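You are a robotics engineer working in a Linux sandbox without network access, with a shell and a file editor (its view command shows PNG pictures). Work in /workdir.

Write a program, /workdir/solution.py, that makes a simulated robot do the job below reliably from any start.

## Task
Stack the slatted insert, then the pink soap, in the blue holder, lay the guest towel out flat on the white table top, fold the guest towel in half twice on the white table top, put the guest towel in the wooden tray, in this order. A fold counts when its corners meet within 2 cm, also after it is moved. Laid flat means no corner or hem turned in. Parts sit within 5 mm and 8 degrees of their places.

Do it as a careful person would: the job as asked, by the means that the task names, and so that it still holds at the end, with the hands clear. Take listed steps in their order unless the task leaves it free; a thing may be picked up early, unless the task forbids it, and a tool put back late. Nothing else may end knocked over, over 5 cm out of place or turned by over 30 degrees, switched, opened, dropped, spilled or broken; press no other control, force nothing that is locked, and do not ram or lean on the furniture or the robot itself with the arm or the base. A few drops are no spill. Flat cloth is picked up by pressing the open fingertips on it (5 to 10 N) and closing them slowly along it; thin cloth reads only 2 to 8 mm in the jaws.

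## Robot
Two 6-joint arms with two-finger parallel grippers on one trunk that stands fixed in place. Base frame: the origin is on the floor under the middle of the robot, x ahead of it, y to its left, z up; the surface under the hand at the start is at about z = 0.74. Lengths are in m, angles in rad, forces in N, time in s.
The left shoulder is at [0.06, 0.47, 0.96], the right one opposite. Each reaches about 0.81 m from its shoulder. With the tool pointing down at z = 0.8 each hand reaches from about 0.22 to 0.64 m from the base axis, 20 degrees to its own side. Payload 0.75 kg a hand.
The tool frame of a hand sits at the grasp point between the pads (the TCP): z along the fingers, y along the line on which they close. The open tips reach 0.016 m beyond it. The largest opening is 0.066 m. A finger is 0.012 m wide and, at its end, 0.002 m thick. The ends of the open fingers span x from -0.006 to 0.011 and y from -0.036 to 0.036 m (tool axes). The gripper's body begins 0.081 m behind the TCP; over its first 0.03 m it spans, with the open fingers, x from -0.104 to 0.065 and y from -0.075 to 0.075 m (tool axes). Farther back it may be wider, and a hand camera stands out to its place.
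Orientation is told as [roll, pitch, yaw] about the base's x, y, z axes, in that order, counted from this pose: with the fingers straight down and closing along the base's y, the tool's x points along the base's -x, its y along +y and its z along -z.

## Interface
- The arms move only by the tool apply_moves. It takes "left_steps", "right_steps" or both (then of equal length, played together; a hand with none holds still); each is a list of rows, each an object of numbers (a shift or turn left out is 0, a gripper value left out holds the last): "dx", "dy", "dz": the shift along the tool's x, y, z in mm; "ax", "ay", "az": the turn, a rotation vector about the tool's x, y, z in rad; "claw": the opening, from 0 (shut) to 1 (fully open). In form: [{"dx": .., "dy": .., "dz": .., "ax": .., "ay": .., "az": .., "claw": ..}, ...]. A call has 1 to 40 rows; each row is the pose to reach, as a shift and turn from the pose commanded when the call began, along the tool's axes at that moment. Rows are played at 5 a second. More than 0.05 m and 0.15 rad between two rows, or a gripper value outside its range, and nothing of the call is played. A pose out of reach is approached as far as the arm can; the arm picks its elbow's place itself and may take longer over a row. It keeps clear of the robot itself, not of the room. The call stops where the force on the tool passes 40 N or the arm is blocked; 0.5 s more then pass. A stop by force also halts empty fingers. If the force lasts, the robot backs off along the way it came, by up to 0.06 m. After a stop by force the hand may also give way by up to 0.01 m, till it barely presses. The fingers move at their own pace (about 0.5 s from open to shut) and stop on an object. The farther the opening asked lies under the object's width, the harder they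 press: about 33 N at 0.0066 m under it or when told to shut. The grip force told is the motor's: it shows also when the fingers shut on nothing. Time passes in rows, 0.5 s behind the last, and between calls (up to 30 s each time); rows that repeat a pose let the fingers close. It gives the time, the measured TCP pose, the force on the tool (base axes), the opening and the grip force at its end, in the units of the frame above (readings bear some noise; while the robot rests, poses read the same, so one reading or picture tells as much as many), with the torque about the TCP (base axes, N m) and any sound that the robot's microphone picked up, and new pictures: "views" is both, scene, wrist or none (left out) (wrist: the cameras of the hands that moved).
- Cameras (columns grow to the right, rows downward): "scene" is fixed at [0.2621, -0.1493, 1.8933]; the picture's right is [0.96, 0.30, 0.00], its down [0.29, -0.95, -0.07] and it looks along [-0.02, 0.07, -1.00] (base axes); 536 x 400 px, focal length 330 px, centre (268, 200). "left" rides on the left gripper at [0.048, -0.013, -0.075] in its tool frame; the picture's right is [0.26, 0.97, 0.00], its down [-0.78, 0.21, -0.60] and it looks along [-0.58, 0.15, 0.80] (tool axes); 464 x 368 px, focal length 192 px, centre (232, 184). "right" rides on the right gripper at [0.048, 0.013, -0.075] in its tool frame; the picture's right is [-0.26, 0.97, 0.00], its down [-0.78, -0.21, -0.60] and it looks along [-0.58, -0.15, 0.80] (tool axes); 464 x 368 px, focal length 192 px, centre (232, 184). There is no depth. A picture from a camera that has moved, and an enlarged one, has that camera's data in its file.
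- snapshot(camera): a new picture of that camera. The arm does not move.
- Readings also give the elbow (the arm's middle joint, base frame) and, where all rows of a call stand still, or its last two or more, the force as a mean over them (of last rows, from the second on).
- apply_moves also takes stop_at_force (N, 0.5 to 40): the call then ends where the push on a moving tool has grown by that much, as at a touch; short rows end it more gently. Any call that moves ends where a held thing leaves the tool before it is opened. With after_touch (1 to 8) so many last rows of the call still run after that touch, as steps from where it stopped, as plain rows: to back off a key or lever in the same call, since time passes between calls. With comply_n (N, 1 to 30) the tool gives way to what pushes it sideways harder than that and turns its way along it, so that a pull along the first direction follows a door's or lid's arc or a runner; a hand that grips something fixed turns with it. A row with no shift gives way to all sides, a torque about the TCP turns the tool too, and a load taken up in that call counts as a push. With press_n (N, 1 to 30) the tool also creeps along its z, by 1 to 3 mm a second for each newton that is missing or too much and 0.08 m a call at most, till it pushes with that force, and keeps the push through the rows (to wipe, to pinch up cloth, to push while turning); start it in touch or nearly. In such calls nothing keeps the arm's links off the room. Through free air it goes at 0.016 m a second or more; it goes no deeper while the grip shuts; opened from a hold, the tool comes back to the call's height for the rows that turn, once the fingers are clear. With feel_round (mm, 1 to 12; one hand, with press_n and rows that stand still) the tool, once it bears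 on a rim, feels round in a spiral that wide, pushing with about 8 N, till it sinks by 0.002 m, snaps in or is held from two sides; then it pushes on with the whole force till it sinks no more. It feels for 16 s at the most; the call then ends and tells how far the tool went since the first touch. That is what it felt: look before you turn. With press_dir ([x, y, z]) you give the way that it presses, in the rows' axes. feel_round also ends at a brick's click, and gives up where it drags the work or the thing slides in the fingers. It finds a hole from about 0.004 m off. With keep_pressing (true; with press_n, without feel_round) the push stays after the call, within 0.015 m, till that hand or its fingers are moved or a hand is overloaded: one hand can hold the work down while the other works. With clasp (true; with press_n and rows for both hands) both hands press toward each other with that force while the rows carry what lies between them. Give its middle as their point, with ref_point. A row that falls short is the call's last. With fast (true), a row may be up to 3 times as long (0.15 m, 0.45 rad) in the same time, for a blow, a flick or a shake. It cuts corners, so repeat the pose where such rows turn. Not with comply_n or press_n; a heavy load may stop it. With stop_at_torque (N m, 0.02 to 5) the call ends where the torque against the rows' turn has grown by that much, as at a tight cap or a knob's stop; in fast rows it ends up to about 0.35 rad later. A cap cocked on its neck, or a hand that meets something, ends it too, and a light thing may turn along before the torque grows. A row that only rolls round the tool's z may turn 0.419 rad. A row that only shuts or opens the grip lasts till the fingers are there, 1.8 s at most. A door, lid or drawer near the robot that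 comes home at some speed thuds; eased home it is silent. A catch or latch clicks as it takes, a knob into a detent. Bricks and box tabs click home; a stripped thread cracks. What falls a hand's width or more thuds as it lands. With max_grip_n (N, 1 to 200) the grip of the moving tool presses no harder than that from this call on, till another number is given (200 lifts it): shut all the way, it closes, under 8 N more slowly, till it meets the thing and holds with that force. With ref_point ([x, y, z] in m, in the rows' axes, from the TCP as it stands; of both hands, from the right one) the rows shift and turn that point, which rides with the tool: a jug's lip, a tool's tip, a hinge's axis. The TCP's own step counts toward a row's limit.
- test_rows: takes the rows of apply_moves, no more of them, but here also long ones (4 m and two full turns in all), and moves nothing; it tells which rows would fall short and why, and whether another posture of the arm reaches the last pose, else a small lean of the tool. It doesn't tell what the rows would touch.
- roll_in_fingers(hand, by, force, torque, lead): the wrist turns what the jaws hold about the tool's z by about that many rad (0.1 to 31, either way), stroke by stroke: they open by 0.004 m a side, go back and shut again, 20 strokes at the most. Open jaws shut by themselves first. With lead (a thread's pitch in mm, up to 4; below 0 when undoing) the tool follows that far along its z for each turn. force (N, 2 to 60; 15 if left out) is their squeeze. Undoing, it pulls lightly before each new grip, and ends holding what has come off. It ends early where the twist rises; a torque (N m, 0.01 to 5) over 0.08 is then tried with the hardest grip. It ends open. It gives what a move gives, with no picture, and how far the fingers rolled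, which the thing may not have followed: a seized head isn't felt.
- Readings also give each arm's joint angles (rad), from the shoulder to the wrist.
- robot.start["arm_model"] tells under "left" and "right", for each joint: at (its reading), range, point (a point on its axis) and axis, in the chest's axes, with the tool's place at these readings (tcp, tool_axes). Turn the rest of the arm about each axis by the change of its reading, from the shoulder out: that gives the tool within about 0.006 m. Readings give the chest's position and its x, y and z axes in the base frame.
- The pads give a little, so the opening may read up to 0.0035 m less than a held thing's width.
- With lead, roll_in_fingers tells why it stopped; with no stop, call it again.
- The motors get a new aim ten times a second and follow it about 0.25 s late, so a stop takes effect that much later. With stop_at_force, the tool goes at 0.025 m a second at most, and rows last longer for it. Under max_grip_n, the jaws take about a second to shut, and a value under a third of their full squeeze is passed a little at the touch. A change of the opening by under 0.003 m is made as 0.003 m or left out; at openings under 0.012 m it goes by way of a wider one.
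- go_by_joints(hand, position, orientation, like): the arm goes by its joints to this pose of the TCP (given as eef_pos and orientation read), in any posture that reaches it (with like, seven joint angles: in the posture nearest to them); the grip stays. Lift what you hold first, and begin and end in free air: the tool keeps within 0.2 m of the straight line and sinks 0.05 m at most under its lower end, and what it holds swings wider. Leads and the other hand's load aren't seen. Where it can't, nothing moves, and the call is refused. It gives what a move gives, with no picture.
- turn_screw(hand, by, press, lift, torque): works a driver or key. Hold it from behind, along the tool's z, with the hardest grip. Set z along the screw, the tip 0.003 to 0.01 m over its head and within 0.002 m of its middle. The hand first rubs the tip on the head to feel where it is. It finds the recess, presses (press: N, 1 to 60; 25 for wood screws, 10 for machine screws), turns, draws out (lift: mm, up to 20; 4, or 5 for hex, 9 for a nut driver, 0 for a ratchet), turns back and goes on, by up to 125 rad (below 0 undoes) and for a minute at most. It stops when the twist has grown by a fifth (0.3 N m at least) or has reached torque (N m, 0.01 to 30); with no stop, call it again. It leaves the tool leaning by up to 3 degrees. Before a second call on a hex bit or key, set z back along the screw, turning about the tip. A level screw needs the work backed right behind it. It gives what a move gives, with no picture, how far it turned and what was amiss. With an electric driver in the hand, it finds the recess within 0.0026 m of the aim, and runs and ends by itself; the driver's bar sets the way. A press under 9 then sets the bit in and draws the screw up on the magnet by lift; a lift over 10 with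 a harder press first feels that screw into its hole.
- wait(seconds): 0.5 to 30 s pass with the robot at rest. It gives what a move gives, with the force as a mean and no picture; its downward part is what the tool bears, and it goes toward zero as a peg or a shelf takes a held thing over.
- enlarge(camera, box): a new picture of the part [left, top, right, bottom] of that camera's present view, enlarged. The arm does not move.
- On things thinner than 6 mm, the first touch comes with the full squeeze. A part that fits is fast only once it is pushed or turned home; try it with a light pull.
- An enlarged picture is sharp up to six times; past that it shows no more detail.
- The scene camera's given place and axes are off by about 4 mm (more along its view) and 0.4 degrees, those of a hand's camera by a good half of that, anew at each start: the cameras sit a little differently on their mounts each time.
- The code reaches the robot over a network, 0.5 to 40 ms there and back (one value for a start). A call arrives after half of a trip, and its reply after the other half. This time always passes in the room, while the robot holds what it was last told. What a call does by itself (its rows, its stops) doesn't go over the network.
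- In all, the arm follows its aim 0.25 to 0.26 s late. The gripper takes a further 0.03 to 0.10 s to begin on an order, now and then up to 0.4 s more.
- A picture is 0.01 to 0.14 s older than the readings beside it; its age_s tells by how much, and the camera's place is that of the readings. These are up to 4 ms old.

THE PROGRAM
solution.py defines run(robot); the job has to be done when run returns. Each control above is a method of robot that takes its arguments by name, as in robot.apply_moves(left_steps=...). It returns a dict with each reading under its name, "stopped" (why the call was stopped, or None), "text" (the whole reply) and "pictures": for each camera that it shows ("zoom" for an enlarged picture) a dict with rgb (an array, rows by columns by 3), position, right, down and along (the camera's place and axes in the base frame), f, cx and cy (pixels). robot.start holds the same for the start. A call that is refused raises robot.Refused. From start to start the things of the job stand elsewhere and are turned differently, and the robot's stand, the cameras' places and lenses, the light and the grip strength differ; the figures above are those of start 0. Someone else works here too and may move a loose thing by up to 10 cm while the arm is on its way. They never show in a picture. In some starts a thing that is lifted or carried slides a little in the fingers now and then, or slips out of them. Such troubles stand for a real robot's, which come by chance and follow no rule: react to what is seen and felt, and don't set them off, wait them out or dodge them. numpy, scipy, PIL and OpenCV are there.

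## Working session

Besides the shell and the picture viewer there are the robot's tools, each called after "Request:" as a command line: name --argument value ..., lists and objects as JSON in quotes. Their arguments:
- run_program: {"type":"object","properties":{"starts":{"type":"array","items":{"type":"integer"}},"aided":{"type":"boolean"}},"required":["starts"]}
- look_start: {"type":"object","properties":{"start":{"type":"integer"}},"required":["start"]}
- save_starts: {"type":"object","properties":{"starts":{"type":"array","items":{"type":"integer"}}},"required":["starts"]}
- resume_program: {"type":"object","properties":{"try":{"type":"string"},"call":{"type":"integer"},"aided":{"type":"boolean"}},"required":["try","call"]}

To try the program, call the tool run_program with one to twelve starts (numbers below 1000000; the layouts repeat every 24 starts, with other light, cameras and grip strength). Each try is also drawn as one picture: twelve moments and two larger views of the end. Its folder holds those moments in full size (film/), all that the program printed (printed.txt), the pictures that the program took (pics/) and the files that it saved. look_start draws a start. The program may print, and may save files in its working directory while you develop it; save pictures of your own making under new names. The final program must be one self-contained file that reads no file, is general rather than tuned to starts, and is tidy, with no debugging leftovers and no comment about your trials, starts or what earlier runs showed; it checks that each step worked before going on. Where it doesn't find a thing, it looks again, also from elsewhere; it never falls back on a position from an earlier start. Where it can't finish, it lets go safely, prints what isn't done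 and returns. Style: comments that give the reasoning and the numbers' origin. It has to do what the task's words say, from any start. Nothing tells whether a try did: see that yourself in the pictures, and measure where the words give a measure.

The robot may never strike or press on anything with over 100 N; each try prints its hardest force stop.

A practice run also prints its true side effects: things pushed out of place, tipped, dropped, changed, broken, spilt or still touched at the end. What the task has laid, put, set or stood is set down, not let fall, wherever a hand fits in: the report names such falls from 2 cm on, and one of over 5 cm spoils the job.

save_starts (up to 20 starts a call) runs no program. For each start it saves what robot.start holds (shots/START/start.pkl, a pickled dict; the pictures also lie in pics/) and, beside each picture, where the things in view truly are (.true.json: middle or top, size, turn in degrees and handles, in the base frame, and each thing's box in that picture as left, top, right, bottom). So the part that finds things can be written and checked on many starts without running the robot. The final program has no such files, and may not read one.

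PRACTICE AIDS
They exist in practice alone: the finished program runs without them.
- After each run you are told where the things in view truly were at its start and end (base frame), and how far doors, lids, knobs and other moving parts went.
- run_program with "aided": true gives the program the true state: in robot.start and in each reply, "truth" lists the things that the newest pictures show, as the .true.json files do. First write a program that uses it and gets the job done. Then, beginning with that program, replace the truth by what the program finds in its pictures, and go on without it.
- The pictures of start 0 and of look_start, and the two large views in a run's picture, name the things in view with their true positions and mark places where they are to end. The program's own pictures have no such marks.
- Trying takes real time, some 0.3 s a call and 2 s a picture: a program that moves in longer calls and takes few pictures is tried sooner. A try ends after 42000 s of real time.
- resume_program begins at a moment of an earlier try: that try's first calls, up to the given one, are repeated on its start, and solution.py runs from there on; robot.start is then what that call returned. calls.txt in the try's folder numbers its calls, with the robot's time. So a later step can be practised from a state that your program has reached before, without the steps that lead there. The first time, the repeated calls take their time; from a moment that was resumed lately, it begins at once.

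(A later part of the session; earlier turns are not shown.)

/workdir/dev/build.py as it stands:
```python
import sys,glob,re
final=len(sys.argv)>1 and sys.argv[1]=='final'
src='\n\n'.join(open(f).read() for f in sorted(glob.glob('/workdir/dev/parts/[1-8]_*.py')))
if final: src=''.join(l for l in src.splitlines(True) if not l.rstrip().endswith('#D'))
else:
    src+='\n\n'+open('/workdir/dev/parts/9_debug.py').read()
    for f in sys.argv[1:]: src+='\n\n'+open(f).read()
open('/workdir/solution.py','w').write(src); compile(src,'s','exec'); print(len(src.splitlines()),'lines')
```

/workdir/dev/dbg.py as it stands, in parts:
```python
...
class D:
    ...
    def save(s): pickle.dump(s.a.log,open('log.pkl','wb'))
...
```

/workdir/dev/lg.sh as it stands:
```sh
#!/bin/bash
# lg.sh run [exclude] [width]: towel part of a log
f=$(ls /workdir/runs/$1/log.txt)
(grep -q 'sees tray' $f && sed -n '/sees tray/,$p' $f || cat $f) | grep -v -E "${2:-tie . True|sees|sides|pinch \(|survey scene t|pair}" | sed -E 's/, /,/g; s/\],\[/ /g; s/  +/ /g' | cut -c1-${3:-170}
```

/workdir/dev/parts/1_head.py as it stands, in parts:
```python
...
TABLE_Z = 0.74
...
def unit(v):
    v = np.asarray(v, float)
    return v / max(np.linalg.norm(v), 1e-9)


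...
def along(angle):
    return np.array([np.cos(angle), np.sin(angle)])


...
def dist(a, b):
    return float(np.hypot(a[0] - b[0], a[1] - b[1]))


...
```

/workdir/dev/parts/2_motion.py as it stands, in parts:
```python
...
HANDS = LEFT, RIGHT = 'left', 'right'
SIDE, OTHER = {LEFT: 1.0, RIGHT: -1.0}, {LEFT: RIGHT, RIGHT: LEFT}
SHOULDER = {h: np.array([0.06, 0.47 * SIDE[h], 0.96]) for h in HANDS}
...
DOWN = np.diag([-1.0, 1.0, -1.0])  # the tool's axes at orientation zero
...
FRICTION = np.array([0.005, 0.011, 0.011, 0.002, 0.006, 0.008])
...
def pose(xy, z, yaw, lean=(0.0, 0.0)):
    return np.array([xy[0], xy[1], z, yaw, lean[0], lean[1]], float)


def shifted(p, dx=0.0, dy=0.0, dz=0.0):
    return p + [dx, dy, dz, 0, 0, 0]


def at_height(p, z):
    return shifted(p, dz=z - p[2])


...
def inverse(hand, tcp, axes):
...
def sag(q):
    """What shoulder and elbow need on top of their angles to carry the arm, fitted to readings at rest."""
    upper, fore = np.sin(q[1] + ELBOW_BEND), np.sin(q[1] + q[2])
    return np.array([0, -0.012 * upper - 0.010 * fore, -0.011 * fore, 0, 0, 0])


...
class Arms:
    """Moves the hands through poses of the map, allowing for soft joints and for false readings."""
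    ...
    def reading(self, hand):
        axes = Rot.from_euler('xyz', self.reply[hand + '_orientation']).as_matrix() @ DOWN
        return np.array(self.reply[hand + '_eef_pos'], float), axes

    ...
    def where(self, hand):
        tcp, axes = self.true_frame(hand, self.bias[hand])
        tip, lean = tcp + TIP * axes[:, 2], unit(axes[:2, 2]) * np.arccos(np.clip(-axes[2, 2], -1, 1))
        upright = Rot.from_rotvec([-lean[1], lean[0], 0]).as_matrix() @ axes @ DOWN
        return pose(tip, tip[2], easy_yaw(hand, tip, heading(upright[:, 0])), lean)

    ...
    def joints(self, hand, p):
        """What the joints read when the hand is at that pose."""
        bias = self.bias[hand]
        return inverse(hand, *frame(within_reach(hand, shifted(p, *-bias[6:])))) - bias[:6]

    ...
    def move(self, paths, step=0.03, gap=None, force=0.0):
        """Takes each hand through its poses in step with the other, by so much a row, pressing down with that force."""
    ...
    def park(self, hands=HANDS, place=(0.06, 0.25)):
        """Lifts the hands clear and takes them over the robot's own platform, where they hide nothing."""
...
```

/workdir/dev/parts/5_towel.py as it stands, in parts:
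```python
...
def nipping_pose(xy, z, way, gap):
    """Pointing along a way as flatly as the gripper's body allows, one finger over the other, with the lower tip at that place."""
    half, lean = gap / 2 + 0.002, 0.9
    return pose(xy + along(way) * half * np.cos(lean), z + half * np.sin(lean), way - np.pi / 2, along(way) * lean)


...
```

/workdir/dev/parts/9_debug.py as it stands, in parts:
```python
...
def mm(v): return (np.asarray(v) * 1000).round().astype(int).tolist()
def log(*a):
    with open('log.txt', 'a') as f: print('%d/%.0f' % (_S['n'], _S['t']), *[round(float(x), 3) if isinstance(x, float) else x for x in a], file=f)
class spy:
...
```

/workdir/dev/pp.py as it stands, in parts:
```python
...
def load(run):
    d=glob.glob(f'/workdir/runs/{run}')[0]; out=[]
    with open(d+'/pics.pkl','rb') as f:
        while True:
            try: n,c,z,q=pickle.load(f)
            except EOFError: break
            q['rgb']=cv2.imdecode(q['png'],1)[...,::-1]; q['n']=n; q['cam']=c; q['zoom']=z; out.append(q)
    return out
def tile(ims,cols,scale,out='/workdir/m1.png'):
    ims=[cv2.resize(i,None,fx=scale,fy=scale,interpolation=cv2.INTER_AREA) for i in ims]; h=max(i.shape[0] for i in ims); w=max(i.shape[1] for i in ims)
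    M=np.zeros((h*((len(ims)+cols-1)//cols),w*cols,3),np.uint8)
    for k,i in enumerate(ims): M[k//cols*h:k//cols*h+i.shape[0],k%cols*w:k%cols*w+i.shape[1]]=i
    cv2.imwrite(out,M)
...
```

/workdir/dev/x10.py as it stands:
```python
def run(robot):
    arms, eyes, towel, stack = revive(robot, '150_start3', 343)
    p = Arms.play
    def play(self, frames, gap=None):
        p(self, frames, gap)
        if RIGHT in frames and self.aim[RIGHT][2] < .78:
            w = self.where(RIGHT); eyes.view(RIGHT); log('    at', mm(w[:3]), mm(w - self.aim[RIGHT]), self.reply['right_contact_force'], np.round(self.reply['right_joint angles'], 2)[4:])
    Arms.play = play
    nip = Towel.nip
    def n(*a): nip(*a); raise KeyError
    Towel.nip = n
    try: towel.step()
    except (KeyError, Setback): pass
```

View /workdir/m1.png

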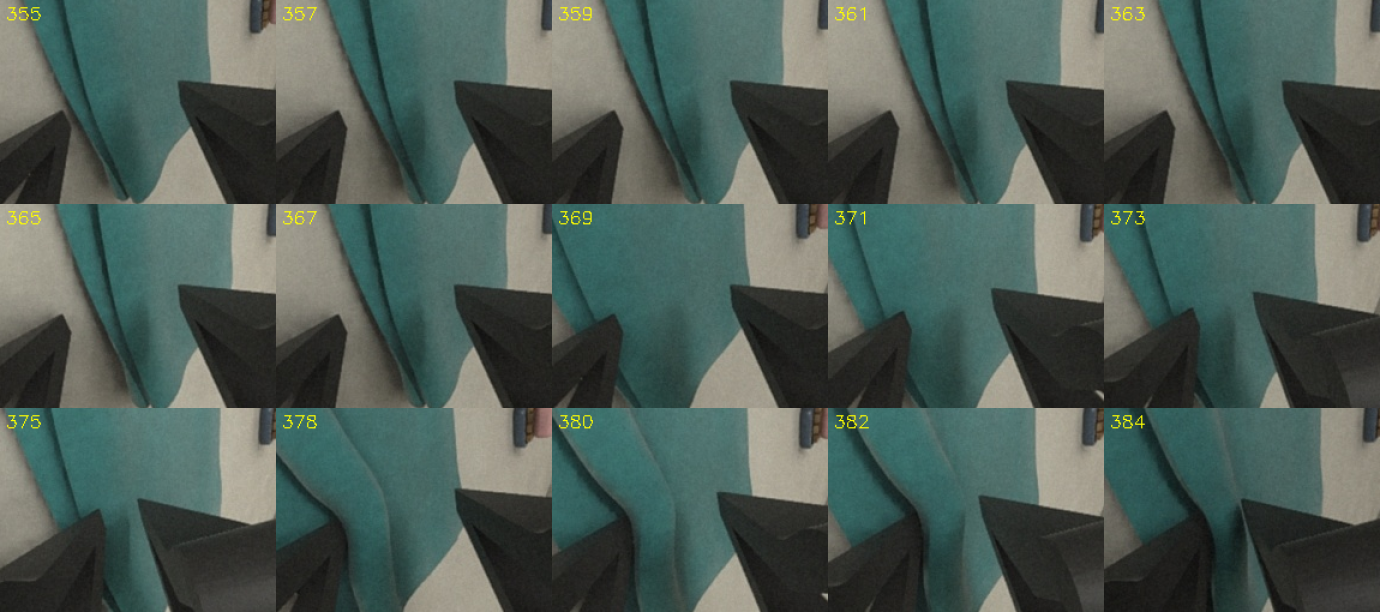

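```bash
cd /workdir; cat > dev/x11.py <<'F'
def run(robot):
    robot = spy(robot); arms = Arms(robot); rng = np.random.default_rng(1); D = []
    arms.park()
    for k in range(44):
        if k % 4 == 0:
            r, a = rng.uniform(.3, .56), rng.uniform(.0, .5); z = rng.uniform(.87, .95); lean = rng.uniform(0, .6); yaw = rng.uniform(-1, 1)
            arms.move({h: pose(SHOULDER[h][:2] + along(-a * SIDE[h]) * r, z, (yaw - a) * SIDE[h], along((yaw - a) * SIDE[h]) * lean) for h in HANDS}); step = .03
        else:
            d = unit(rng.normal(size=3)) * .025; step = rng.choice([.005, .015]); arms.move({h: shifted(arms.aim[h], *d) for h in HANDS}, step=step)
        for h in HANDS:
            q = inverse(h, *arms.reading(h)); D.append(np.r_[SIDE[h], step, q, inverse(h, *arms.command[h]) - q, arms.lag[h] / FRICTION, (arms.where(h) - arms.aim[h])[:3]])
    np.save('fr.npy', D)
F
python3 dev/build.py dev/x11.py
```

```text
1379 lines
```

Request:
run_program --starts '[3,0,17]' --aided true

```text
start 3: the program ran to its end; ended at 80 s after 46 calls; force stops 0; side effects: none; picture: runs/152_start3/film.png
truly, at the start (base frame, m): soap holder middle [0.629, 0.221, 0.748], turned -28.0 degrees; slatted insert middle [0.513, 0.506, 0.748], turned 166.0 degrees; guest soap middle [0.664, 0.379, 0.753], turned 119.0 degrees; guest towel middle [0.306, 0.349, 0.761], its own corners [[0.305, 0.44, 0.743], [0.262, 0.318, 0.743], [0.317, 0.212, 0.743], [0.381, 0.451, 0.743]], 28% lying open; white table top top [0.57, 0.03, 0.74], turned -90.0 degrees; towel tray top [0.564, -0.248, 0.746], turned -107.0 degrees; wooden tray middle [0.564, -0.248, 0.751], turned -107.0 degrees
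truly, at the end (base frame, m): soap holder middle [0.629, 0.221, 0.748], turned -28.0 degrees; slatted insert middle [0.513, 0.506, 0.748], turned 166.0 degrees; guest soap middle [0.664, 0.379, 0.753], turned 119.0 degrees; guest towel middle [0.306, 0.349, 0.761], its own corners [[0.305, 0.44, 0.743], [0.262, 0.318, 0.743], [0.317, 0.212, 0.743], [0.381, 0.451, 0.743]], 28% lying open; white table top top [0.57, 0.03, 0.74], turned -90.0 degrees; towel tray top [0.564, -0.248, 0.746], turned -107.0 degrees; wooden tray middle [0.564, -0.248, 0.751], turned -107.0 degrees

start 0: the program ran to its end; ended at 82 s after 46 calls; force stops 0; side effects: none; picture: runs/152_start0/film.png
truly, at the start (base frame, m): soap holder middle [0.478, 0.13, 0.748], turned -152.0 degrees; slatted insert middle [0.543, 0.295, 0.748], turned 73.0 degrees; guest soap middle [0.577, 0.018, 0.753], turned -148.0 degrees; guest towel middle [0.325, 0.183, 0.761], its own corners [[0.334, 0.283, 0.743], [0.277, 0.161, 0.743], [0.27, 0.124, 0.796], [0.417, 0.272, 0.743]], 27% lying open; white table top top [0.52, -0.12, 0.74], turned -90.0 degrees; towel tray top [0.375, -0.436, 0.746], turned -82.0 degrees; wooden tray middle [0.375, -0.436, 0.751], turned -82.0 degrees
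truly, at the end (base frame, m): soap holder middle [0.478, 0.13, 0.748], turned -152.0 degrees; slatted insert middle [0.543, 0.295, 0.748], turned 73.0 degrees; guest soap middle [0.577, 0.018, 0.753], turned -148.0 degrees; guest towel middle [0.325, 0.183, 0.761], its own corners [[0.334, 0.283, 0.743], [0.277, 0.161, 0.743], [0.27, 0.124, 0.796], [0.417, 0.272, 0.743]], 27% lying open; white table top top [0.52, -0.12, 0.74], turned -90.0 degrees; wooden tray middle [0.375, -0.436, 0.751], turned -82.0 degrees

start 17: the program ran to its end; ended at 80 s after 46 calls; force stops 0; side effects: none; picture: runs/152_start17/film.png
truly, at the start (base frame, m): soap holder middle [0.505, 0.113, 0.748], turned 142.0 degrees; slatted insert middle [0.553, 0.29, 0.748], turned -156.0 degrees; guest soap middle [0.675, 0.141, 0.753], turned 91.0 degrees; guest towel middle [0.349, 0.366, 0.76], its own corners [[0.339, 0.467, 0.743], [0.307, 0.335, 0.743], [0.301, 0.24, 0.758], [0.431, 0.479, 0.743]], 29% lying open; white table top top [0.57, 0.03, 0.74], turned -90.0 degrees; towel tray top [0.469, -0.241, 0.746], turned -91.0 degrees; wooden tray middle [0.469, -0.241, 0.751], turned -91.0 degrees
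truly, at the end (base frame, m): soap holder middle [0.505, 0.113, 0.748], turned 142.0 degrees; slatted insert middle [0.553, 0.29, 0.748], turned -156.0 degrees; guest soap middle [0.675, 0.141, 0.753], turned 91.0 degrees; guest towel middle [0.349, 0.366, 0.76], its own corners [[0.339, 0.467, 0.743], [0.307, 0.335, 0.743], [0.301, 0.24, 0.758], [0.431, 0.479, 0.743]], 29% lying open; white table top top [0.57, 0.03, 0.74], turned -90.0 degrees; towel tray top [0.469, -0.241, 0.746], turned -91.0 degrees; wooden tray middle [0.469, -0.241, 0.751], turned -91.0 degrees
```

```bash
cd /workdir; cat > dev/t12.py <<'F'
import sys,glob; sys.path.insert(0,'/workdir'); from solution import *
for f in sorted(glob.glob('runs/*/fr.npy')):
    A=np.load(f)
    for s in (1,-1):
        D=A[A[:,0]==s]; q,e,l=D[:,2:8],D[:,8:14],D[:,14:20]; S=np.array([sag(x) for x in q]); out=[]
        for j in range(6):
            m=abs(l[:,j])>.99; g=-S[m,j]*100
            X=np.c_[np.ones(m.sum()),l[m,j]] if j not in(1,2) else np.c_[g,l[m,j],l[m,j]*g]
            c=np.linalg.lstsq(X,e[m,j],rcond=None)[0]; out.append('%s±%.1f'%(str(mm(c)).replace(' ',''),1000*np.std(e[m,j]-X@c)))
        print(f[5:16],s,*out,'err',mm(np.sqrt((D[:,20:]**2).mean(0))),mm(abs(D[:,22]).max()))
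F
python3 dev/t12.py
```

```text
152_start0/ 1 [0,5]±2.5 [-13,5,5]±2.6 [-12,-4,13]±3.3 [-2,3]±4.3 [-1,3]±3.6 [2,5]±5.2 err [2, 1, 2] 5
152_start0/ -1 [0,5]±2.5 [-11,3,6]±2.1 [-12,-5,16]±2.5 [4,1]±5.4 [0,2]±3.3 [-2,4]±6.9 err [1, 1, 2] 5
152_start17 1 [1,6]±1.8 [-12,3,6]±1.3 [-15,6,3]±2.5 [0,3]±5.3 [1,2]±3.1 [1,6]±5.7 err [2, 1, 3] 6
152_start17 -1 [1,5]±1.9 [-11,1,7]±1.8 [-10,8,0]±3.1 [4,2]±5.9 [-3,2]±4.1 [0,7]±5.1 err [1, 1, 1] 5
152_start3/ 1 [0,6]±2.8 [-14,1,8]±2.6 [-12,-4,13]±3.6 [0,4]±6.4 [-1,2]±3.8 [-2,7]±5.8 err [2, 1, 3] 6
152_start3/ -1 [1,5]±2.3 [-10,-3,11]±3.3 [-8,-20,31]±3.7 [9,2]±8.9 [-10,3]±5.4 [-5,5]±8.6 err [2, 2, 2] 5
```

```bash
cd /workdir; python3 - <<'F'
import sys; sys.path.insert(0,'dev'); from ed import sub
sub(2,'''    def bear(self''','''    def creep(self, hand, goal, gap):
        """Goes to a pose by 6 mm at a time, each step making up for the height that friction has cost so far."""
        trim = 0.0
        for p in np.linspace(self.aim[hand], goal, int(dist(self.aim[hand], goal) / 0.006) + 2)[1:]:
            self.move({hand: shifted(p, dz=trim)}, gap=gap)
            trim += p[2] - self.where(hand)[2]
        log('  creep', mm(trim), mm(self.where(hand) - goal))  #D

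    def bear(self''')
sub(5,"crease - along(way) * 0.012, TABLE_Z","crease - along(way) * 0.025, TABLE_Z",
"arms.move({RIGHT: nipping_pose(inside, table, way, gap)}, step=0.005, gap=gap)","arms.creep(RIGHT, nipping_pose(inside, table, way, gap), gap)")
F
sed -i "s/np.round(self.reply\['right_joint angles'\], 2)\[4:\]/mm(inverse(RIGHT, *self.command[RIGHT]) - inverse(RIGHT, *self.reading(RIGHT)))/" dev/x10.py; python3 dev/build.py dev/x10.py
cat > dev/nipv.sh <<'G'
cd /workdir; dev/lg.sh $(ls runs | tail -1) 'cloth|sides|survey scene t|extent|REL'; python3 - <<'F'
import sys,os; sys.path.insert(0,'/workdir/dev'); from pp import *
r=sorted(os.listdir('runs'))[-1]
def c(q):
    im=np.ascontiguousarray(q['rgb'][80:220,140:340,::-1]); cv2.putText(im,str(q['n']),(4,16),0,.5,(0,255,255),1); return im
tile([c(q) for q in load(r) if q['cam']!='scene'][-12:],6,1.1)
F
G
chmod +x dev/nipv.sh
```

```text
1388 lines
```

Request:
resume_program --try "150_start3" --call 343 --aided true

```text
start 3: the program ran to its end; ended at 486 s after 47 calls; force stops 0; side effects: guest towel is still touched; picture: runs/153_start3/film.png
truly, at the start (base frame, m): soap holder middle [0.629, 0.221, 0.748], turned -28.0 degrees; slatted insert middle [0.513, 0.506, 0.748], turned 166.0 degrees; guest soap middle [0.664, 0.379, 0.753], turned 119.0 degrees; guest towel middle [0.306, 0.349, 0.761], its own corners [[0.305, 0.44, 0.743], [0.262, 0.318, 0.743], [0.317, 0.212, 0.743], [0.381, 0.451, 0.743]], 28% lying open; white table top top [0.57, 0.03, 0.74], turned -90.0 degrees; towel tray top [0.564, -0.248, 0.746], turned -107.0 degrees; wooden tray middle [0.564, -0.248, 0.751], turned -107.0 degrees
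truly, at the end (base frame, m): soap holder middle [0.565, 0.437, 0.748], turned -98.0 degrees; slatted insert middle [0.562, 0.436, 0.754], turned 82.0 degrees; guest soap middle [0.565, 0.436, 0.776], turned 82.0 degrees; guest towel middle [0.406, 0.161, 0.752], its own corners [[0.515, 0.176, 0.743], [0.51, 0.193, 0.761], [0.523, 0.185, 0.754], [0.518, 0.185, 0.747]], 26% lying open; white table top top [0.57, 0.03, 0.74], turned -90.0 degrees; towel tray top [0.564, -0.248, 0.746], turned -107.0 degrees; wooden tray middle [0.564, -0.248, 0.751], turned -107.0 degrees
```

```bash
/workdir/dev/nipv.sh
```

```text
352/467 tie r True [-2,-3,-3,-17,-12,-2] rest [0,1] 59
355/470 at [394,82,779] [1,2,13,-1,6,14] [-2.1,-2.4,2.7] [-5,16,-21,25,6,-35]
357/471 at [393,79,766] [1,-1,0,2,3,2] [-2.0,-2.5,2.8] [-4,16,-23,2,4,-8]
359/472 at [392,77,764] [0,-2,-1,5,-4,-9] [-1.4,-2.1,-0.2] [-4,0,-19,31,5,-35]
361/473 at [392,78,764] [0,-2,1,1,-2,-6] [-1.3,-1.3,0.0] [-3,6,-20,35,5,-43]
363/474 at [393,77,764] [0,-2,1,7,0,-10] [-1.1,-1.6,0.7] [-4,9,-18,26,6,-30]
365/474 at [392,77,763] [0,-3,0,10,-3,-14] [-1.4,-1.2,1.1] [-4,13,-16,46,5,-52]
367/475 at [392,77,763] [0,-3,1,8,-2,-14] [-0.6,-1.6,0.8] [-4,15,-17,47,5,-55]
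367/475 bear 5.0 [763] [0.8]
369/476 at [393,78,765] [0,-1,2,-1,1,-3] [1.4,1.9,-2.5] [1,-10,-12,10,2,-11]
371/476 at [396,85,773] [2,0,10,-5,8,9] [-2.0,-3.1,1.9] [6,13,-28,-7,-5,8]
373/477 at [397,90,766] [1,0,12,-7,10,10] [-1.7,-2.4,2.9] [5,20,-34,-19,-4,18]
375/478 at [400,96,764] [2,0,13,-7,9,10] [-1.4,-4.1,2.7] [7,21,-32,7,-5,-7]
377/479 at [402,102,763] [2,1,13,-8,8,8] [-1.8,-3.0,3.4] [6,18,-26,35,-2,-37]
379/480 at [404,108,764] [2,2,14,-4,7,10] [-0.6,-2.7,2.8] [6,19,-26,31,-4,-30]
381/480 at [406,114,763] [2,2,14,-10,8,12] [-1.9,-2.8,3.1] [5,18,-25,28,-4,-33]
383/481 at [409,120,763] [3,2,14,-9,6,11] [-1.1,-2.5,2.2] [7,16,-19,64,-7,-68]
383/481 creep -14 [3,2,0,-9,6,11]
385/482 at [406,115,766] [0,0,6,-5,2,0] [1.7,3.9,-3.9] [-2,-17,0,49,0,-48]
387/484 at [402,111,761] [-2,0,6,7,-5,2] [2.0,3.8,-2.5] [-6,-10,-8,41,3,-44]
389/484 at [400,108,757] [-3,0,5,9,-5,3] [2.3,4.4,-3.4] [-7,-5,-11,16,3,-17]
390/486 nip 8.9
```

View /workdir/m1.png

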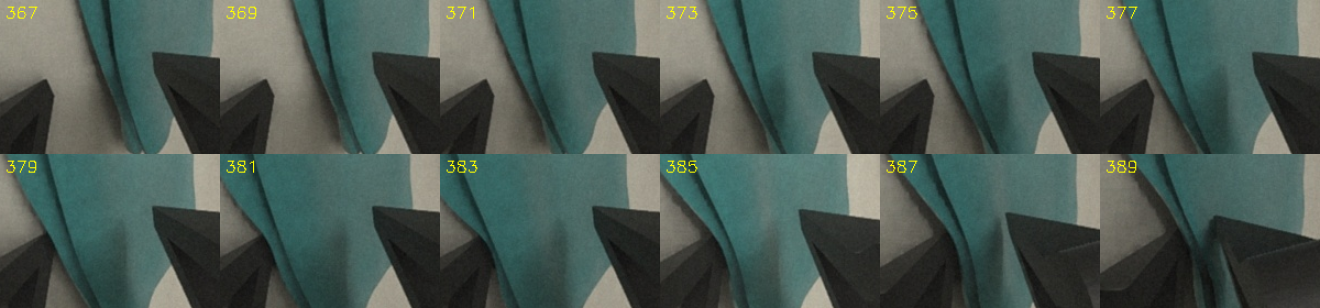

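```bash
cd /workdir; grep -h '!!' runs/137_start3/log.txt | cut -c1-150; grep -c go_by runs/137_start3/calls.txt; sed -i "s/^    p = Arms.play/    log('before', [mm(arms.where(h) - arms.aim[h]) for h in HANDS]); arms.adrift = set(HANDS); arms.park(); log('after', [mm(arms.where(h) - arms.aim[h]) for h in HANDS])\n    p = Arms.play/" dev/x10.py; python3 dev/build.py dev/x10.py
```

```text
0
1389 lines
```

Request:
resume_program --try "150_start3" --call 343 --aided true

```text
start 3: the program ran to its end; ended at 486 s after 43 calls; force stops 0; side effects: guest towel is still touched; picture: runs/154_start3/film.png
truly, at the start (base frame, m): soap holder middle [0.629, 0.221, 0.748], turned -28.0 degrees; slatted insert middle [0.513, 0.506, 0.748], turned 166.0 degrees; guest soap middle [0.664, 0.379, 0.753], turned 119.0 degrees; guest towel middle [0.306, 0.349, 0.761], its own corners [[0.305, 0.44, 0.743], [0.262, 0.318, 0.743], [0.317, 0.212, 0.743], [0.381, 0.451, 0.743]], 28% lying open; white table top top [0.57, 0.03, 0.74], turned -90.0 degrees; towel tray top [0.564, -0.248, 0.746], turned -107.0 degrees; wooden tray middle [0.564, -0.248, 0.751], turned -107.0 degrees
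truly, at the end (base frame, m): soap holder middle [0.565, 0.437, 0.748], turned -98.0 degrees; slatted insert middle [0.562, 0.436, 0.754], turned 82.0 degrees; guest soap middle [0.565, 0.436, 0.776], turned 82.0 degrees; guest towel middle [0.407, 0.161, 0.752], its own corners [[0.515, 0.178, 0.743], [0.51, 0.195, 0.761], [0.523, 0.187, 0.754], [0.518, 0.187, 0.747]], 26% lying open; white table top top [0.57, 0.03, 0.74], turned -90.0 degrees; towel tray top [0.564, -0.248, 0.746], turned -107.0 degrees; wooden tray middle [0.564, -0.248, 0.751], turned -107.0 degrees
```

```bash
cd /workdir; dev/lg.sh $(ls runs | tail -1) 'cloth|sides|survey scene t|extent|REL'
```

```text
345/461 before [[0,-2,-1,6,14,-13 0,1,10,-2,7,14]]
347/462 after [[-2,3,-1,7,3,6 0,-2,3,-3,7,8]]
354/468 tie r True [-2,-2,-3,-18,-13,-1] rest [0,1] 61
357/472 at [393,79,764] [0,0,-2,2,-1,-5] [-0.2,-2.9,2.3] [-5,-10,-14,23,10,-26]
359/473 at [393,80,765] [0,1,-1,5,3,7] [1.5,2.9,-1.3] [-5,-30,0,-20,3,22]
361/474 at [392,79,762] [0,0,-2,12,-1,0] [-3.4,-5.0,4.6] [-5,-6,-15,-10,-1,10]
363/474 at [393,80,762] [0,1,1,4,2,2] [-3.2,-6.5,9.2] [-5,-1,-14,-7,2,0]
363/474 bear 2.0 [762] [9.2]
365/475 at [393,80,762] [0,1,0,1,-1,-2] [-0.2,-0.3,0.3] [0,-18,-2,19,1,-19]
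367/476 at [396,83,762] [1,-2,0,-2,3,-5] [-1.8,-4.1,3.4] [7,-5,-21,2,-2,6]
369/477 at [399,88,762] [3,-2,-1,-5,5,-7] [-2.9,-5.1,4.3] [9,-7,-18,13,-1,-7]
371/478 at [402,93,762] [3,-2,-1,-10,10,-4] [-3.5,-6.2,5.5] [9,-7,-23,-33,-2,36]
373/478 at [404,99,762] [3,-2,-1,-14,10,-5] [-1.9,-5.1,3.5] [8,-8,-22,-29,0,27]
375/479 at [403,105,762] [0,-1,-2,-7,2,-5] [-2.6,-4.0,3.7] [5,-8,-23,-6,-2,7]
377/480 at [406,111,762] [1,-1,-2,-11,4,-5] [-1.3,-1.8,2.7] [6,-10,-21,-4,-1,3]
379/481 at [409,117,764] [2,0,0,-8,9,-1] [-0.1,-2.8,2.4] [5,-9,-19,-19,2,20]
379/481 creep 0 [2,0,2,-8,9,-1]
381/482 at [405,114,757] [-1,0,-2,6,-1,-6] [0.5,0.2,0.4] [-4,-10,2,14,2,-15]
383/484 at [402,110,752] [-2,0,-3,7,-4,2] [0.0,0.7,2.0] [-7,-11,-1,-34,2,33]
385/484 at [401,108,750] [-2,0,-1,5,-6,-2] [0.0,0.9,1.9] [-7,-9,4,23,5,-27]
386/486 nip 9.2
```

```bash
cd /workdir; python3 - <<'F'
import sys; sys.path.insert(0,'dev'); from ed import sub
sub(2,"self.holding, self.adrift = set(), set()","self.holding = set()",
"""                    self.adrift.add(h)
""","",
'''        """Lifts the hands clear and takes…    def let_go''','''        """Lifts the hands clear and takes them over the robot's own platform, where they hide nothing.
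        The last call names the pose outright: that sets the reckoned command right, and unflips a wrist."""
        goals = {h: pose([place[0], place[1] * SIDE[h]], 0.97, -1.2 * SIDE[h]) for h in hands}
        paths = {h: [at_height(self.aim[h], max(self.aim[h][2], 0.87)), at_height((self.aim[h] + p) / 2, p[2]), p]
                 for h, p in goals.items() if dist(self.aim[h], p) > 0.001}
        if paths:
            self.move(paths)
        for h in paths:
            tcp, axes = self.command[h]
            posture = np.insert(self.joints(h, goals[h]) * [-SIDE[h], 1, 1, -SIDE[h], 1, -SIDE[h]], 2, 0)
            before = self.where(h)  #D
            self.reply = self.robot.go_by_joints(hand=h, position=tcp.tolist(), like=posture.tolist(),
                                                 orientation=Rot.from_matrix(axes @ DOWN).as_euler('xyz').tolist())
            if np.linalg.norm((self.where(h) - before)[:3]) > .004: log('  reanchor', h, mm(self.where(h) - before))  #D

''')
F
python3 dev/build.py
cat > dev/sm.py <<'F'
"sm.py run-prefix... : one short block per try"
import sys,glob,re
for a in sys.argv[1:]:
  for d in sorted(glob.glob(f'/workdir/runs/{a}*'),key=lambda d:(d.split('_start')[0],int(d.split('start')[1]))):
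    L=open(d+'/log.txt').read().splitlines(); o=[]
    for l in L:
        n=l.split('/')[0]; t=re.sub(r', ',',',l.split(' ',1)[1].strip())
        if t.startswith('FOLD1'): o.append(n+':F1'+''.join('(%s,%s)'%m for m in re.findall(r'\[(-?\d+),(-?\d+),',t)))
        elif t.startswith('REL'): o.append(n+':Q'+t.split()[-1])
        elif t.startswith('SETBACK'): o.append(n+':!'+t[8:].replace('the ','').replace('move stopped: stopped in ','')[:44])
        elif t.startswith('!!') and 'None' in t[:16]: o.append(n+':reach')
        elif t.startswith('reanchor'): o.append(n+':anch')
        elif t.startswith(('carry','slide')): o.append(t[0]+t.split()[1][0])
        elif t.startswith('span'): o.append('D')
        elif t.startswith('sides'): o.append('.')
        elif t.startswith('nip'): o.append('n'+t.split()[1])
        elif t.startswith('push'): o.append('push')
        elif t.startswith('NOTE'): o.append(t[5:])
    P=[p for p in open(d+'/printed.txt').read().splitlines() if not p.startswith('Setback')]
    print('*',d.split('/')[-1].replace('_start','s'),L[-1].split()[0],' '.join(o).replace('. ','.'),'|',' '.join(P[-2:]).replace(', ',','))
F
```

```text
1373 lines
```

Request:
run_program --starts '[1,2,4,5,7,9,10,14,18,21]' --aided true

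```text
start 1: the program ran to its end; ended at 745 s after 519 calls; force stops 0; side effects: none; picture: runs/155_start1/film.png
truly, at the start (base frame, m): soap holder middle [0.607, 0.377, 0.748], turned -10.0 degrees; slatted insert middle [0.487, 0.048, 0.748], turned 59.0 degrees; guest soap middle [0.547, 0.273, 0.753], turned -18.0 degrees; guest towel middle [0.348, 0.312, 0.758], its own corners [[0.358, 0.41, 0.743], [0.3, 0.293, 0.743], [0.268, 0.207, 0.756], [0.443, 0.414, 0.743]], 34% lying open; white table top top [0.57, 0.03, 0.74], turned -90.0 degrees; towel tray top [0.477, -0.329, 0.746], turned -116.0 degrees; wooden tray middle [0.477, -0.329, 0.751], turned -116.0 degrees
truly, at the end (base frame, m): soap holder middle [0.609, 0.385, 0.748], turned -10.0 degrees; slatted insert middle [0.607, 0.384, 0.754], turned -10.0 degrees; guest soap middle [0.608, 0.386, 0.776], turned -11.0 degrees; guest towel middle [0.483, -0.326, 0.76], its own corners [[0.59, -0.319, 0.754], [0.596, -0.302, 0.76], [0.588, -0.291, 0.764], [0.593, -0.297, 0.749]], 26% lying open; white table top top [0.57, 0.03, 0.74], turned -90.0 degrees; towel tray top [0.479, -0.329, 0.746], turned -115.0 degrees
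t743 insert [2, 0] z0.754 soap [1, 17] z0.776
t743 insert [2, 0] z0.754 soap [1, 17] z0.776
Done.

start 2: the program ran to its end; ended at 644 s after 451 calls; force stops 0; side effects: none; picture: runs/155_start2/film.png
truly, at the start (base frame, m): soap holder middle [0.513, -0.071, 0.748], turned -22.0 degrees; slatted insert middle [0.435, 0.377, 0.748], turned 62.0 degrees; guest soap middle [0.695, 0.188, 0.753], turned 84.0 degrees; guest towel middle [0.274, 0.198, 0.761], its own corners [[0.251, 0.295, 0.743], [0.238, 0.162, 0.743], [0.233, 0.136, 0.788], [0.341, 0.312, 0.743]], 26% lying open; white table top top [0.52, -0.12, 0.74], turned -90.0 degrees; towel tray top [0.482, -0.442, 0.746], turned -84.0 degrees; wooden tray middle [0.482, -0.442, 0.751], turned -84.0 degrees
truly, at the end (base frame, m): soap holder middle [0.539, -0.02, 0.748], turned -25.0 degrees; slatted insert middle [0.543, -0.019, 0.754], turned -25.0 degrees; guest soap middle [0.542, -0.014, 0.776], turned 157.0 degrees; guest towel middle [0.482, -0.441, 0.758], its own corners [[0.571, -0.361, 0.764], [0.562, -0.349, 0.754], [0.561, -0.36, 0.749], [0.565, -0.383, 0.772]], 27% lying open; white table top top [0.52, -0.12, 0.74], turned -90.0 degrees; towel tray top [0.482, -0.442, 0.746], turned -84.0 degrees
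Setback: the pinch did not take the cloth
t587 insert [4, 0] z0.754 soap [1, 0] z0.776
Setback: no push would bring the holder nearer to where it stood
Setback: no push would bring the holder nearer to where it stood
t642 insert [4, 0] z0.754 soap [7, 35] z0.776
Not done: the holder back where it stood

start 4: the program ran to its end; ended at 593 s after 419 calls; force stops 0; side effects: none; picture: runs/155_start4/film.png
truly, at the start (base frame, m): soap holder middle [0.519, 0.141, 0.748], turned -73.0 degrees; slatted insert middle [0.708, 0.279, 0.748], turned 140.0 degrees; guest soap middle [0.55, 0.005, 0.753], turned -128.0 degrees; guest towel middle [0.363, 0.311, 0.759], its own corners [[0.376, 0.399, 0.743], [0.316, 0.287, 0.743], [0.306, 0.182, 0.758], [0.45, 0.414, 0.743]], 29% lying open; white table top top [0.57, -0.07, 0.74], turned -90.0 degrees; towel tray top [0.48, -0.438, 0.746], turned -86.0 degrees
truly, at the end (base frame, m): soap holder middle [0.598, 0.173, 0.748], turned -59.0 degrees; slatted insert middle [0.597, 0.175, 0.754], turned 122.0 degrees; guest soap middle [0.597, 0.177, 0.776], turned -59.0 degrees; guest towel middle [0.478, -0.436, 0.759], its own corners [[0.562, -0.368, 0.755], [0.581, -0.371, 0.756], [0.562, -0.366, 0.773], [0.559, -0.36, 0.749]], 27% lying open; white table top top [0.57, -0.07, 0.74], turned -90.0 degrees; towel tray top [0.48, -0.438, 0.746], turned -86.0 degrees
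Setback: the move stopped: stopped in row 6 (left hand): the held thing left the tool; the commanded pose is now the measured one
Setback: the pinch did not take the cloth
t544 insert [1, 17] z0.754 soap [2, 17] z0.776
Setback: no push would bring the holder nearer to where it stood
Setback: no push would bring the holder nearer to where it stood
t593 insert [2, 17] z0.754 soap [4, 0] z0.776
Not done: the holder back where it stood

start 5: the program ran to its end; ended at 519 s after 358 calls; force stops 0; side effects: none; picture: runs/155_start5/film.png
truly, at the start (base frame, m): soap holder middle [0.702, 0.304, 0.748], turned 30.0 degrees; slatted insert middle [0.549, 0.301, 0.748], turned -95.0 degrees; guest soap middle [0.593, 0.037, 0.753], turned -121.0 degrees; guest towel middle [0.312, 0.338, 0.758], its own corners [[0.318, 0.448, 0.743], [0.258, 0.33, 0.743], [0.284, 0.201, 0.743], [0.409, 0.437, 0.744]], 38% lying open; white table top top [0.52, -0.02, 0.74], turned -90.0 degrees; towel tray top [0.496, -0.392, 0.746], turned -65.0 degrees; wooden tray middle [0.496, -0.392, 0.751], turned -65.0 degrees
truly, at the end (base frame, m): soap holder middle [0.712, 0.313, 0.748], turned 31.0 degrees; slatted insert middle [0.711, 0.315, 0.754], turned -149.0 degrees; guest soap middle [0.712, 0.312, 0.776], turned -149.0 degrees; guest towel middle [0.493, -0.387, 0.758], its own corners [[0.557, -0.287, 0.762], [0.551, -0.287, 0.755], [0.551, -0.29, 0.749], [0.544, -0.29, 0.767]], 27% lying open; white table top top [0.52, -0.02, 0.74], turned -90.0 degrees; towel tray top [0.496, -0.392, 0.746], turned -65.0 degrees
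Setback: the pinch did not take the cloth
t486 insert [2, 0] z0.754 soap [2, 0] z0.776
t517 insert [2, 0] z0.754 soap [1, 0] z0.776
Done.

start 7: the program ran to its end; ended at 484 s after 405 calls; force stops 0; side effects: guest rack is still touched; picture: runs/155_start7/film.png
truly, at the start (base frame, m): soap holder middle [0.51, 0.126, 0.748], turned -113.0 degrees; slatted insert middle [0.615, 0.162, 0.748], turned -1.0 degrees; guest soap middle [0.469, 0.008, 0.753], turned 121.0 degrees; guest towel middle [0.325, 0.185, 0.759], its own corners [[0.309, 0.287, 0.743], [0.281, 0.156, 0.743], [0.277, 0.086, 0.769], [0.388, 0.304, 0.743]], 32% lying open; white table top top [0.52, -0.12, 0.74], turned -90.0 degrees; towel tray top [0.466, -0.482, 0.746], turned -93.0 degrees
truly, at the end (base frame, m): soap holder middle [0.507, 0.133, 0.748], turned -108.0 degrees; slatted insert middle [0.057, 0.261, 0.841], turned -69.0 degrees; guest soap middle [0.469, 0.008, 0.753], turned 121.0 degrees; guest towel middle [0.325, 0.185, 0.759], its own corners [[0.309, 0.287, 0.743], [0.281, 0.156, 0.743], [0.277, 0.086, 0.769], [0.388, 0.304, 0.743]], 32% lying open; white table top top [0.52, -0.12, 0.74], turned -90.0 degrees; towel tray top [0.466, -0.482, 0.746], turned -93.0 degrees
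Setback: cannot find the insert
Setback: cannot find the insert
Setback: cannot find the insert
Setback: cannot find the insert
Setback: cannot find the insert
Setback: cannot find the insert
Setback: cannot find the insert
Setback: cannot find the insert
Setback: cannot find the insert
t456 insert [498, 489] z0.966 soap [333, 663] z0.753
t481 insert [468, 681] z0.841 soap [131, 855] z0.753
Not done: the insert in the holder; the soap on the insert; sighting the tray; the towel laid out, folded twice and in the tray

start 9: the program ran to its end; ended at 1187 s after 831 calls; force stops 1, the hardest at 46 N; side effects: none; picture: runs/155_start9/film.png
truly, at the start (base frame, m): soap holder middle [0.679, 0.233, 0.748], turned 64.0 degrees; slatted insert middle [0.6, 0.363, 0.748], turned 54.0 degrees; guest soap middle [0.387, 0.231, 0.753], turned 150.0 degrees; guest towel middle [0.35, 0.427, 0.762], its own corners [[0.361, 0.525, 0.743], [0.303, 0.405, 0.743], [0.282, 0.377, 0.763], [0.445, 0.513, 0.743]], 26% lying open; white table top top [0.52, 0.08, 0.74], turned -90.0 degrees; towel tray top [0.44, -0.329, 0.746], turned -110.0 degrees; wooden tray middle [0.44, -0.329, 0.751], turned -110.0 degrees
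truly, at the end (base frame, m): soap holder middle [0.68, 0.242, 0.748], turned 42.0 degrees; slatted insert middle [0.677, 0.244, 0.754], turned 42.0 degrees; guest soap middle [0.679, 0.247, 0.776], turned -138.0 degrees; guest towel middle [0.378, 0.043, 0.746], its own corners [[0.446, -0.156, 0.753], [0.442, 0.237, 0.743], [0.419, 0.242, 0.743], [0.446, -0.152, 0.743]], 52% lying open; white table top top [0.52, 0.08, 0.74], turned -90.0 degrees; towel tray top [0.44, -0.329, 0.746], turned -110.0 degrees
Setback: the pinch did not take the cloth
Setback: the pinch did not take the cloth
Setback: the pinch did not take the cloth
Setback: the move stopped: stopped in row 2 (right hand): the held thing left the tool; the commanded pose is now the measured one
Setback: the pinch did not take the cloth
Setback: the move stopped: stopped in row 3 (left hand): the held thing left the tool; the commanded pose is now the measured one
Setback: the move stopped: stopped in row 3 (left hand): the held thing left the tool; the commanded pose is now the measured one
Setback: the move stopped: stopped in row 3 (left hand): the held thing left the tool; the commanded pose is now the measured one
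Setback: the move stopped: stopped in row 3 (left hand): the held thing left the tool; the commanded pose is now the measured one
Setback: the move stopped: stopped in row 3 (left hand): the held thing left the tool; the commanded pose is now the measured one
Setback: the move stopped: stopped in row 3 (left hand): the held thing left the tool; the commanded pose is now the measured one
Setback: the move stopped: stopped in row 3 (left hand): the held thing left the tool; the commanded pose is now the measured one
Setback: the move stopped: stopped in row 3 (left hand): the held thing left the tool; the commanded pose is now the measured one
Setback: the pinch did not take the cloth
Setback: the move stopped: stopped in row 3 (left hand): the held thing left the tool; the commanded pose is now the measured one
Setback: the pinch did not take the cloth
t1114 insert [2, 0] z0.754 soap [1, 17] z0.776
t1185 insert [4, 0] z0.754 soap [5, 0] z0.776
Not done: the towel laid out, folded twice and in the tray

start 10: the program ran to its end; ended at 530 s after 391 calls; force stops 0; side effects: none; picture: runs/155_start10/film.png
truly, at the start (base frame, m): soap holder middle [0.489, 0.285, 0.748], turned -95.0 degrees; slatted insert middle [0.632, 0.187, 0.748], turned -7.0 degrees; guest soap middle [0.435, -0.005, 0.753], turned 109.0 degrees; guest towel middle [0.308, 0.351, 0.761], its own corners [[0.324, 0.444, 0.743], [0.26, 0.33, 0.743], [0.316, 0.203, 0.743], [0.397, 0.438, 0.743]], 28% lying open; white table top top [0.52, -0.02, 0.74], turned -90.0 degrees; towel tray top [0.397, -0.25, 0.746], turned -64.0 degrees; wooden tray middle [0.397, -0.25, 0.751], turned -64.0 degrees
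truly, at the end (base frame, m): soap holder middle [0.513, 0.293, 0.748], turned -102.0 degrees; slatted insert middle [0.514, 0.296, 0.754], turned 78.0 degrees; guest soap middle [0.513, 0.294, 0.776], turned 77.0 degrees; guest towel middle [0.397, -0.248, 0.757], its own corners [[0.449, -0.142, 0.75], [0.45, -0.162, 0.77], [0.461, -0.152, 0.765], [0.453, -0.14, 0.756]], 28% lying open; white table top top [0.52, -0.02, 0.74], turned -90.0 degrees; towel tray top [0.397, -0.25, 0.746], turned -64.0 degrees; wooden tray middle [0.397, -0.25, 0.751], turned -64.0 degrees
Setback: the move stopped: stopped in row 3 (right hand): the held thing left the tool; the commanded pose is now the measured one
Setback: the pinch did not take the cloth
t472 insert [1, 0] z0.754 soap [1, 0] z0.776
t498 insert [3, 0] z0.754 soap [6, 17] z0.776
Done.

start 14: the program ran to its end; ended at 554 s after 366 calls; force stops 0; side effects: none; picture: runs/155_start14/film.png
truly, at the start (base frame, m): soap holder middle [0.572, 0.233, 0.748], turned 33.0 degrees; slatted insert middle [0.515, 0.415, 0.748], turned 50.0 degrees; guest soap middle [0.556, 0.011, 0.753], turned -37.0 degrees; guest towel middle [0.294, 0.268, 0.761], its own corners [[0.314, 0.366, 0.743], [0.238, 0.255, 0.743], [0.29, 0.141, 0.743], [0.399, 0.345, 0.743]], 30% lying open; white table top top [0.52, -0.02, 0.74], turned -90.0 degrees; towel tray top [0.513, -0.262, 0.746], turned -116.0 degrees; wooden tray middle [0.513, -0.262, 0.751], turned -116.0 degrees
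truly, at the end (base frame, m): soap holder middle [0.712, 0.256, 0.748], turned 29.0 degrees; slatted insert middle [0.71, 0.257, 0.754], turned 27.0 degrees; guest soap middle [0.71, 0.258, 0.776], turned 28.0 degrees; guest towel middle [0.517, -0.257, 0.759], its own corners [[0.63, -0.253, 0.75], [0.615, -0.246, 0.77], [0.634, -0.241, 0.766], [0.634, -0.242, 0.757]], 26% lying open; white table top top [0.52, -0.02, 0.74], turned -90.0 degrees; towel tray top [0.513, -0.262, 0.746], turned -116.0 degrees
Setback: the jaws did not close on the insert
t480 insert [1, 17] z0.754 soap [1, 0] z0.776
Setback: no push would bring the holder nearer to where it stood
t554 insert [2, 35] z0.754 soap [3, 17] z0.776
Not done: the holder back where it stood

start 18: the program ran to its end; ended at 691 s after 471 calls; force stops 0; side effects: none; picture: runs/155_start18/film.png
truly, at the start (base frame, m): soap holder middle [0.678, 0.416, 0.748], turned -29.0 degrees; slatted insert middle [0.546, 0.459, 0.748], turned -128.0 degrees; guest soap middle [0.574, 0.293, 0.753], turned -2.0 degrees; guest towel middle [0.373, 0.267, 0.761], its own corners [[0.386, 0.364, 0.743], [0.324, 0.247, 0.743], [0.308, 0.224, 0.784], [0.485, 0.346, 0.743]], 26% lying open; white table top top [0.62, -0.02, 0.74], turned -90.0 degrees; towel tray top [0.536, -0.34, 0.746], turned -99.0 degrees; wooden tray middle [0.536, -0.34, 0.751], turned -99.0 degrees
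truly, at the end (base frame, m): soap holder middle [0.715, 0.461, 0.748], turned -33.0 degrees; slatted insert middle [0.718, 0.461, 0.754], turned -33.0 degrees; guest soap middle [0.717, 0.461, 0.776], turned -33.0 degrees; guest towel middle [0.54, -0.337, 0.758], its own corners [[0.637, -0.29, 0.77], [0.644, -0.287, 0.751], [0.648, -0.285, 0.757], [0.647, -0.293, 0.764]], 26% lying open; white table top top [0.62, -0.02, 0.74], turned -90.0 degrees; towel tray top [0.536, -0.34, 0.746], turned -99.0 degrees
Setback: the jaws did not close on the soap
t664 insert [2, 0] z0.754 soap [2, 17] z0.776
Setback: no push would bring the holder nearer to where it stood
Setback: no push would bring the holder nearer to where it stood
Setback: no push would bring the holder nearer to where it stood
t691 insert [3, 0] z0.754 soap [2, 0] z0.776
Not done: the holder back where it stood

start 21: the program ran to its end; ended at 540 s after 379 calls; force stops 0; side effects: none; picture: runs/155_start21/film.png
truly, at the start (base frame, m): soap holder middle [0.702, 0.215, 0.748], turned 16.0 degrees; slatted insert middle [0.617, 0.374, 0.748], turned -134.0 degrees; guest soap middle [0.576, 0.187, 0.753], turned 150.0 degrees; guest towel middle [0.367, 0.387, 0.761], its own corners [[0.36, 0.485, 0.743], [0.324, 0.358, 0.743], [0.314, 0.33, 0.786], [0.458, 0.487, 0.743]], 26% lying open; white table top top [0.57, 0.03, 0.74], turned -90.0 degrees; towel tray top [0.53, -0.307, 0.746], turned -93.0 degrees; wooden tray middle [0.53, -0.307, 0.751], turned -93.0 degrees
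truly, at the end (base frame, m): soap holder middle [0.681, 0.204, 0.748], turned 22.0 degrees; slatted insert middle [0.681, 0.207, 0.754], turned -158.0 degrees; guest soap middle [0.681, 0.207, 0.776], turned -158.0 degrees; guest towel middle [0.533, -0.309, 0.758], its own corners [[0.627, -0.25, 0.749], [0.633, -0.255, 0.768], [0.638, -0.26, 0.758], [0.632, -0.25, 0.754]], 27% lying open; white table top top [0.57, 0.03, 0.74], turned -90.0 degrees; towel tray top [0.53, -0.307, 0.746], turned -93.0 degrees
t491 insert [1, 0] z0.754 soap [1, 0] z0.776
t540 insert [3, 0] z0.754 soap [3, 0] z0.776
Done.
```

```bash
cd /workdir; python3 dev/sm.py 155
```

```text
* 155s1 517/743 si ci cs .D .D ...219:F1(24,-3)(-40,14) .242:Q84 .261:Q84 n9.5 n9.1 .295:Q31 .D .D .D ..434:F1(29,0)(13,-11) .457:Q129 .476:Q118 n9.6 n8.7 .512:Q28 | t743 insert [2,0] z0.754 soap [1,17] z0.776 Done.
* 155s2 447/640 sh sh ch ci ss cs .D .D .D ...306:F1(19,0)(-7,12) 317:!pinch did not take cloth .324:F1(19,-1)(-38,7) .346:Q35 .364:Q33 n9.7 n9.4 .400:Q35 .418:Q34 push push 442:!no push would bring holder nearer to where i 447:!no push would bring holder nearer to where i | t642 insert [4,0] z0.754 soap [7,35] z0.776 Not done: the holder back where it stood
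* 155s4 419/593 ch si ci 65:!row 6 (left hand): held thing left tool; com ci ci ss cs .D .D .D ..298:F1(-4,-5)(30,1) 310:!pinch did not take cloth .317:F1(-4,-4)(51,2) .339:Q22 .358:Q20 n10.0 n9.5 .391:Q25 push push 417:!no push would bring holder nearer to where i 419:!no push would bring holder nearer to where i | t593 insert [2,17] z0.754 soap [4,0] z0.776 Not done: the holder back where it stood
* 155s5 356/517 sh ci ss cs .D .D ...232:F1(8,1)(1,-8) 243:!pinch did not take cloth .250:F1(8,0)(8,-3) .272:Q10 .288:Q10 n10.4 n9.2 .321:Q12 .338:Q13 push | t517 insert [2,0] z0.754 soap [1,0] z0.776 Done.
* 155s7 402/481 ch si ci 106:!cannot find insert 141:!cannot find insert 176:!cannot find insert 211:!cannot find insert 246:!cannot find insert 281:!cannot find insert 316:!cannot find insert 351:!cannot find insert 386:!cannot find insert push | t481 insert [468,681] z0.841 soap [131,855] z0.753 Not done: the insert in the holder; the soap on the insert; sighting the tray; the towel laid out,folded twice and in the tray
* 155s9 829/1185 sh ch ci cs .D .D .D .....316:F1(6,-4)(-21,15) 328:!pinch did not take cloth .335:F1(5,-4)(-24,8) 347:!pinch did not take cloth .354:F1(6,-4)(-24,8) 366:!pinch did not take cloth .372:F1(5,-5)(-20,9) .395:Q19 .415:Q19 437:!row 2 (right hand): held thing left tool; co .460:Q38 .D .D .563:!pinch did not take cloth .589:anch ..617:F1(-1,-4)(6,-12) 629:!row 3 (left hand): held thing left tool; com .636:F1(-1,-4)(11,-11) 648:!row 3 (left hand): held thing left tool; com .653:F1(-1,-4)(-17,9) 665:!row 3 (left hand): held thing left tool; com .671:F1(-1,-4)(-16,9) 682:!row 3 (left hand): held thing left tool; com .687:F1(-1,-4)(-17,8) 698:!row 3 (left hand): held thing left tool; com .704:F1(-1,-4)(-20,8) 715:!row 3 (left hand): held thing left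 tool; com .720:F1(-1,-4)(-20,8) 731:!row 3 (left hand): held thing left tool; com .736:F1(0,-4)(-23,7) 747:!row 3 (left hand): held thing left tool; com .752:F1(0,-4)(-21,6) 763:!pinch did not take cloth 766:anch .768:F1(-1,-4)(-19,6) 779:!row 3 (left hand): held thing left tool; com .784:F1(0,-4)(-22,6) 795:!pinch did not take cloth push push push | t1185 insert [4,0] z0.754 soap [5,0] z0.776 Not done: the towel laid out,folded twice and in the tray
* 155s10 388/527 ch si ci ss cs .D .201:!row 3 (right hand): held thing left tool; co ..235:F1(-7,2)(-3,-6) 247:!pinch did not take cloth .254:F1(-8,1)(9,-1) .277:Q14 .294:Q15 n10.8 n6.7 .329:Q23 .347:Q22 push cs | t498 insert [3,0] z0.754 soap [6,17] z0.776 Done.
* 155s14 366/554 ch ci 47:!jaws did not close on insert ci ss cs .D .D ...259:F1(28,12)(5,0) .282:Q34 .301:Q34 n10.6 n9.6 .334:Q20 push push push 366:!no push would bring holder nearer to where i | t554 insert [2,35] z0.754 soap [3,17] z0.776 Not done: the holder back where it stood
* 155s18 471/691 cs sh ci cs 92:!jaws did not close on soap ss cs .D .D .D .D .D 252:anch .D ...351:F1(11,-2)(5,-8) .374:Q13 .395:Q13 n10.0 n9.7 .433:Q13 .450:Q12 push 464:!no push would bring holder nearer to where i 469:!no push would bring holder nearer to where i 471:!no push would bring holder nearer to where i | t691 insert [3,0] z0.754 soap [2,0] z0.776 Not done: the holder back where it stood
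* 155s21 379/540 sh ch ci ci ss cs .D .D .D ..277:F1(-3,-4)(3,-10) .300:Q10 .319:Q9 n10.2 n8.5 .354:Q15 push push | t540 insert [3,0] z0.754 soap [3,0] z0.776 Done.
```

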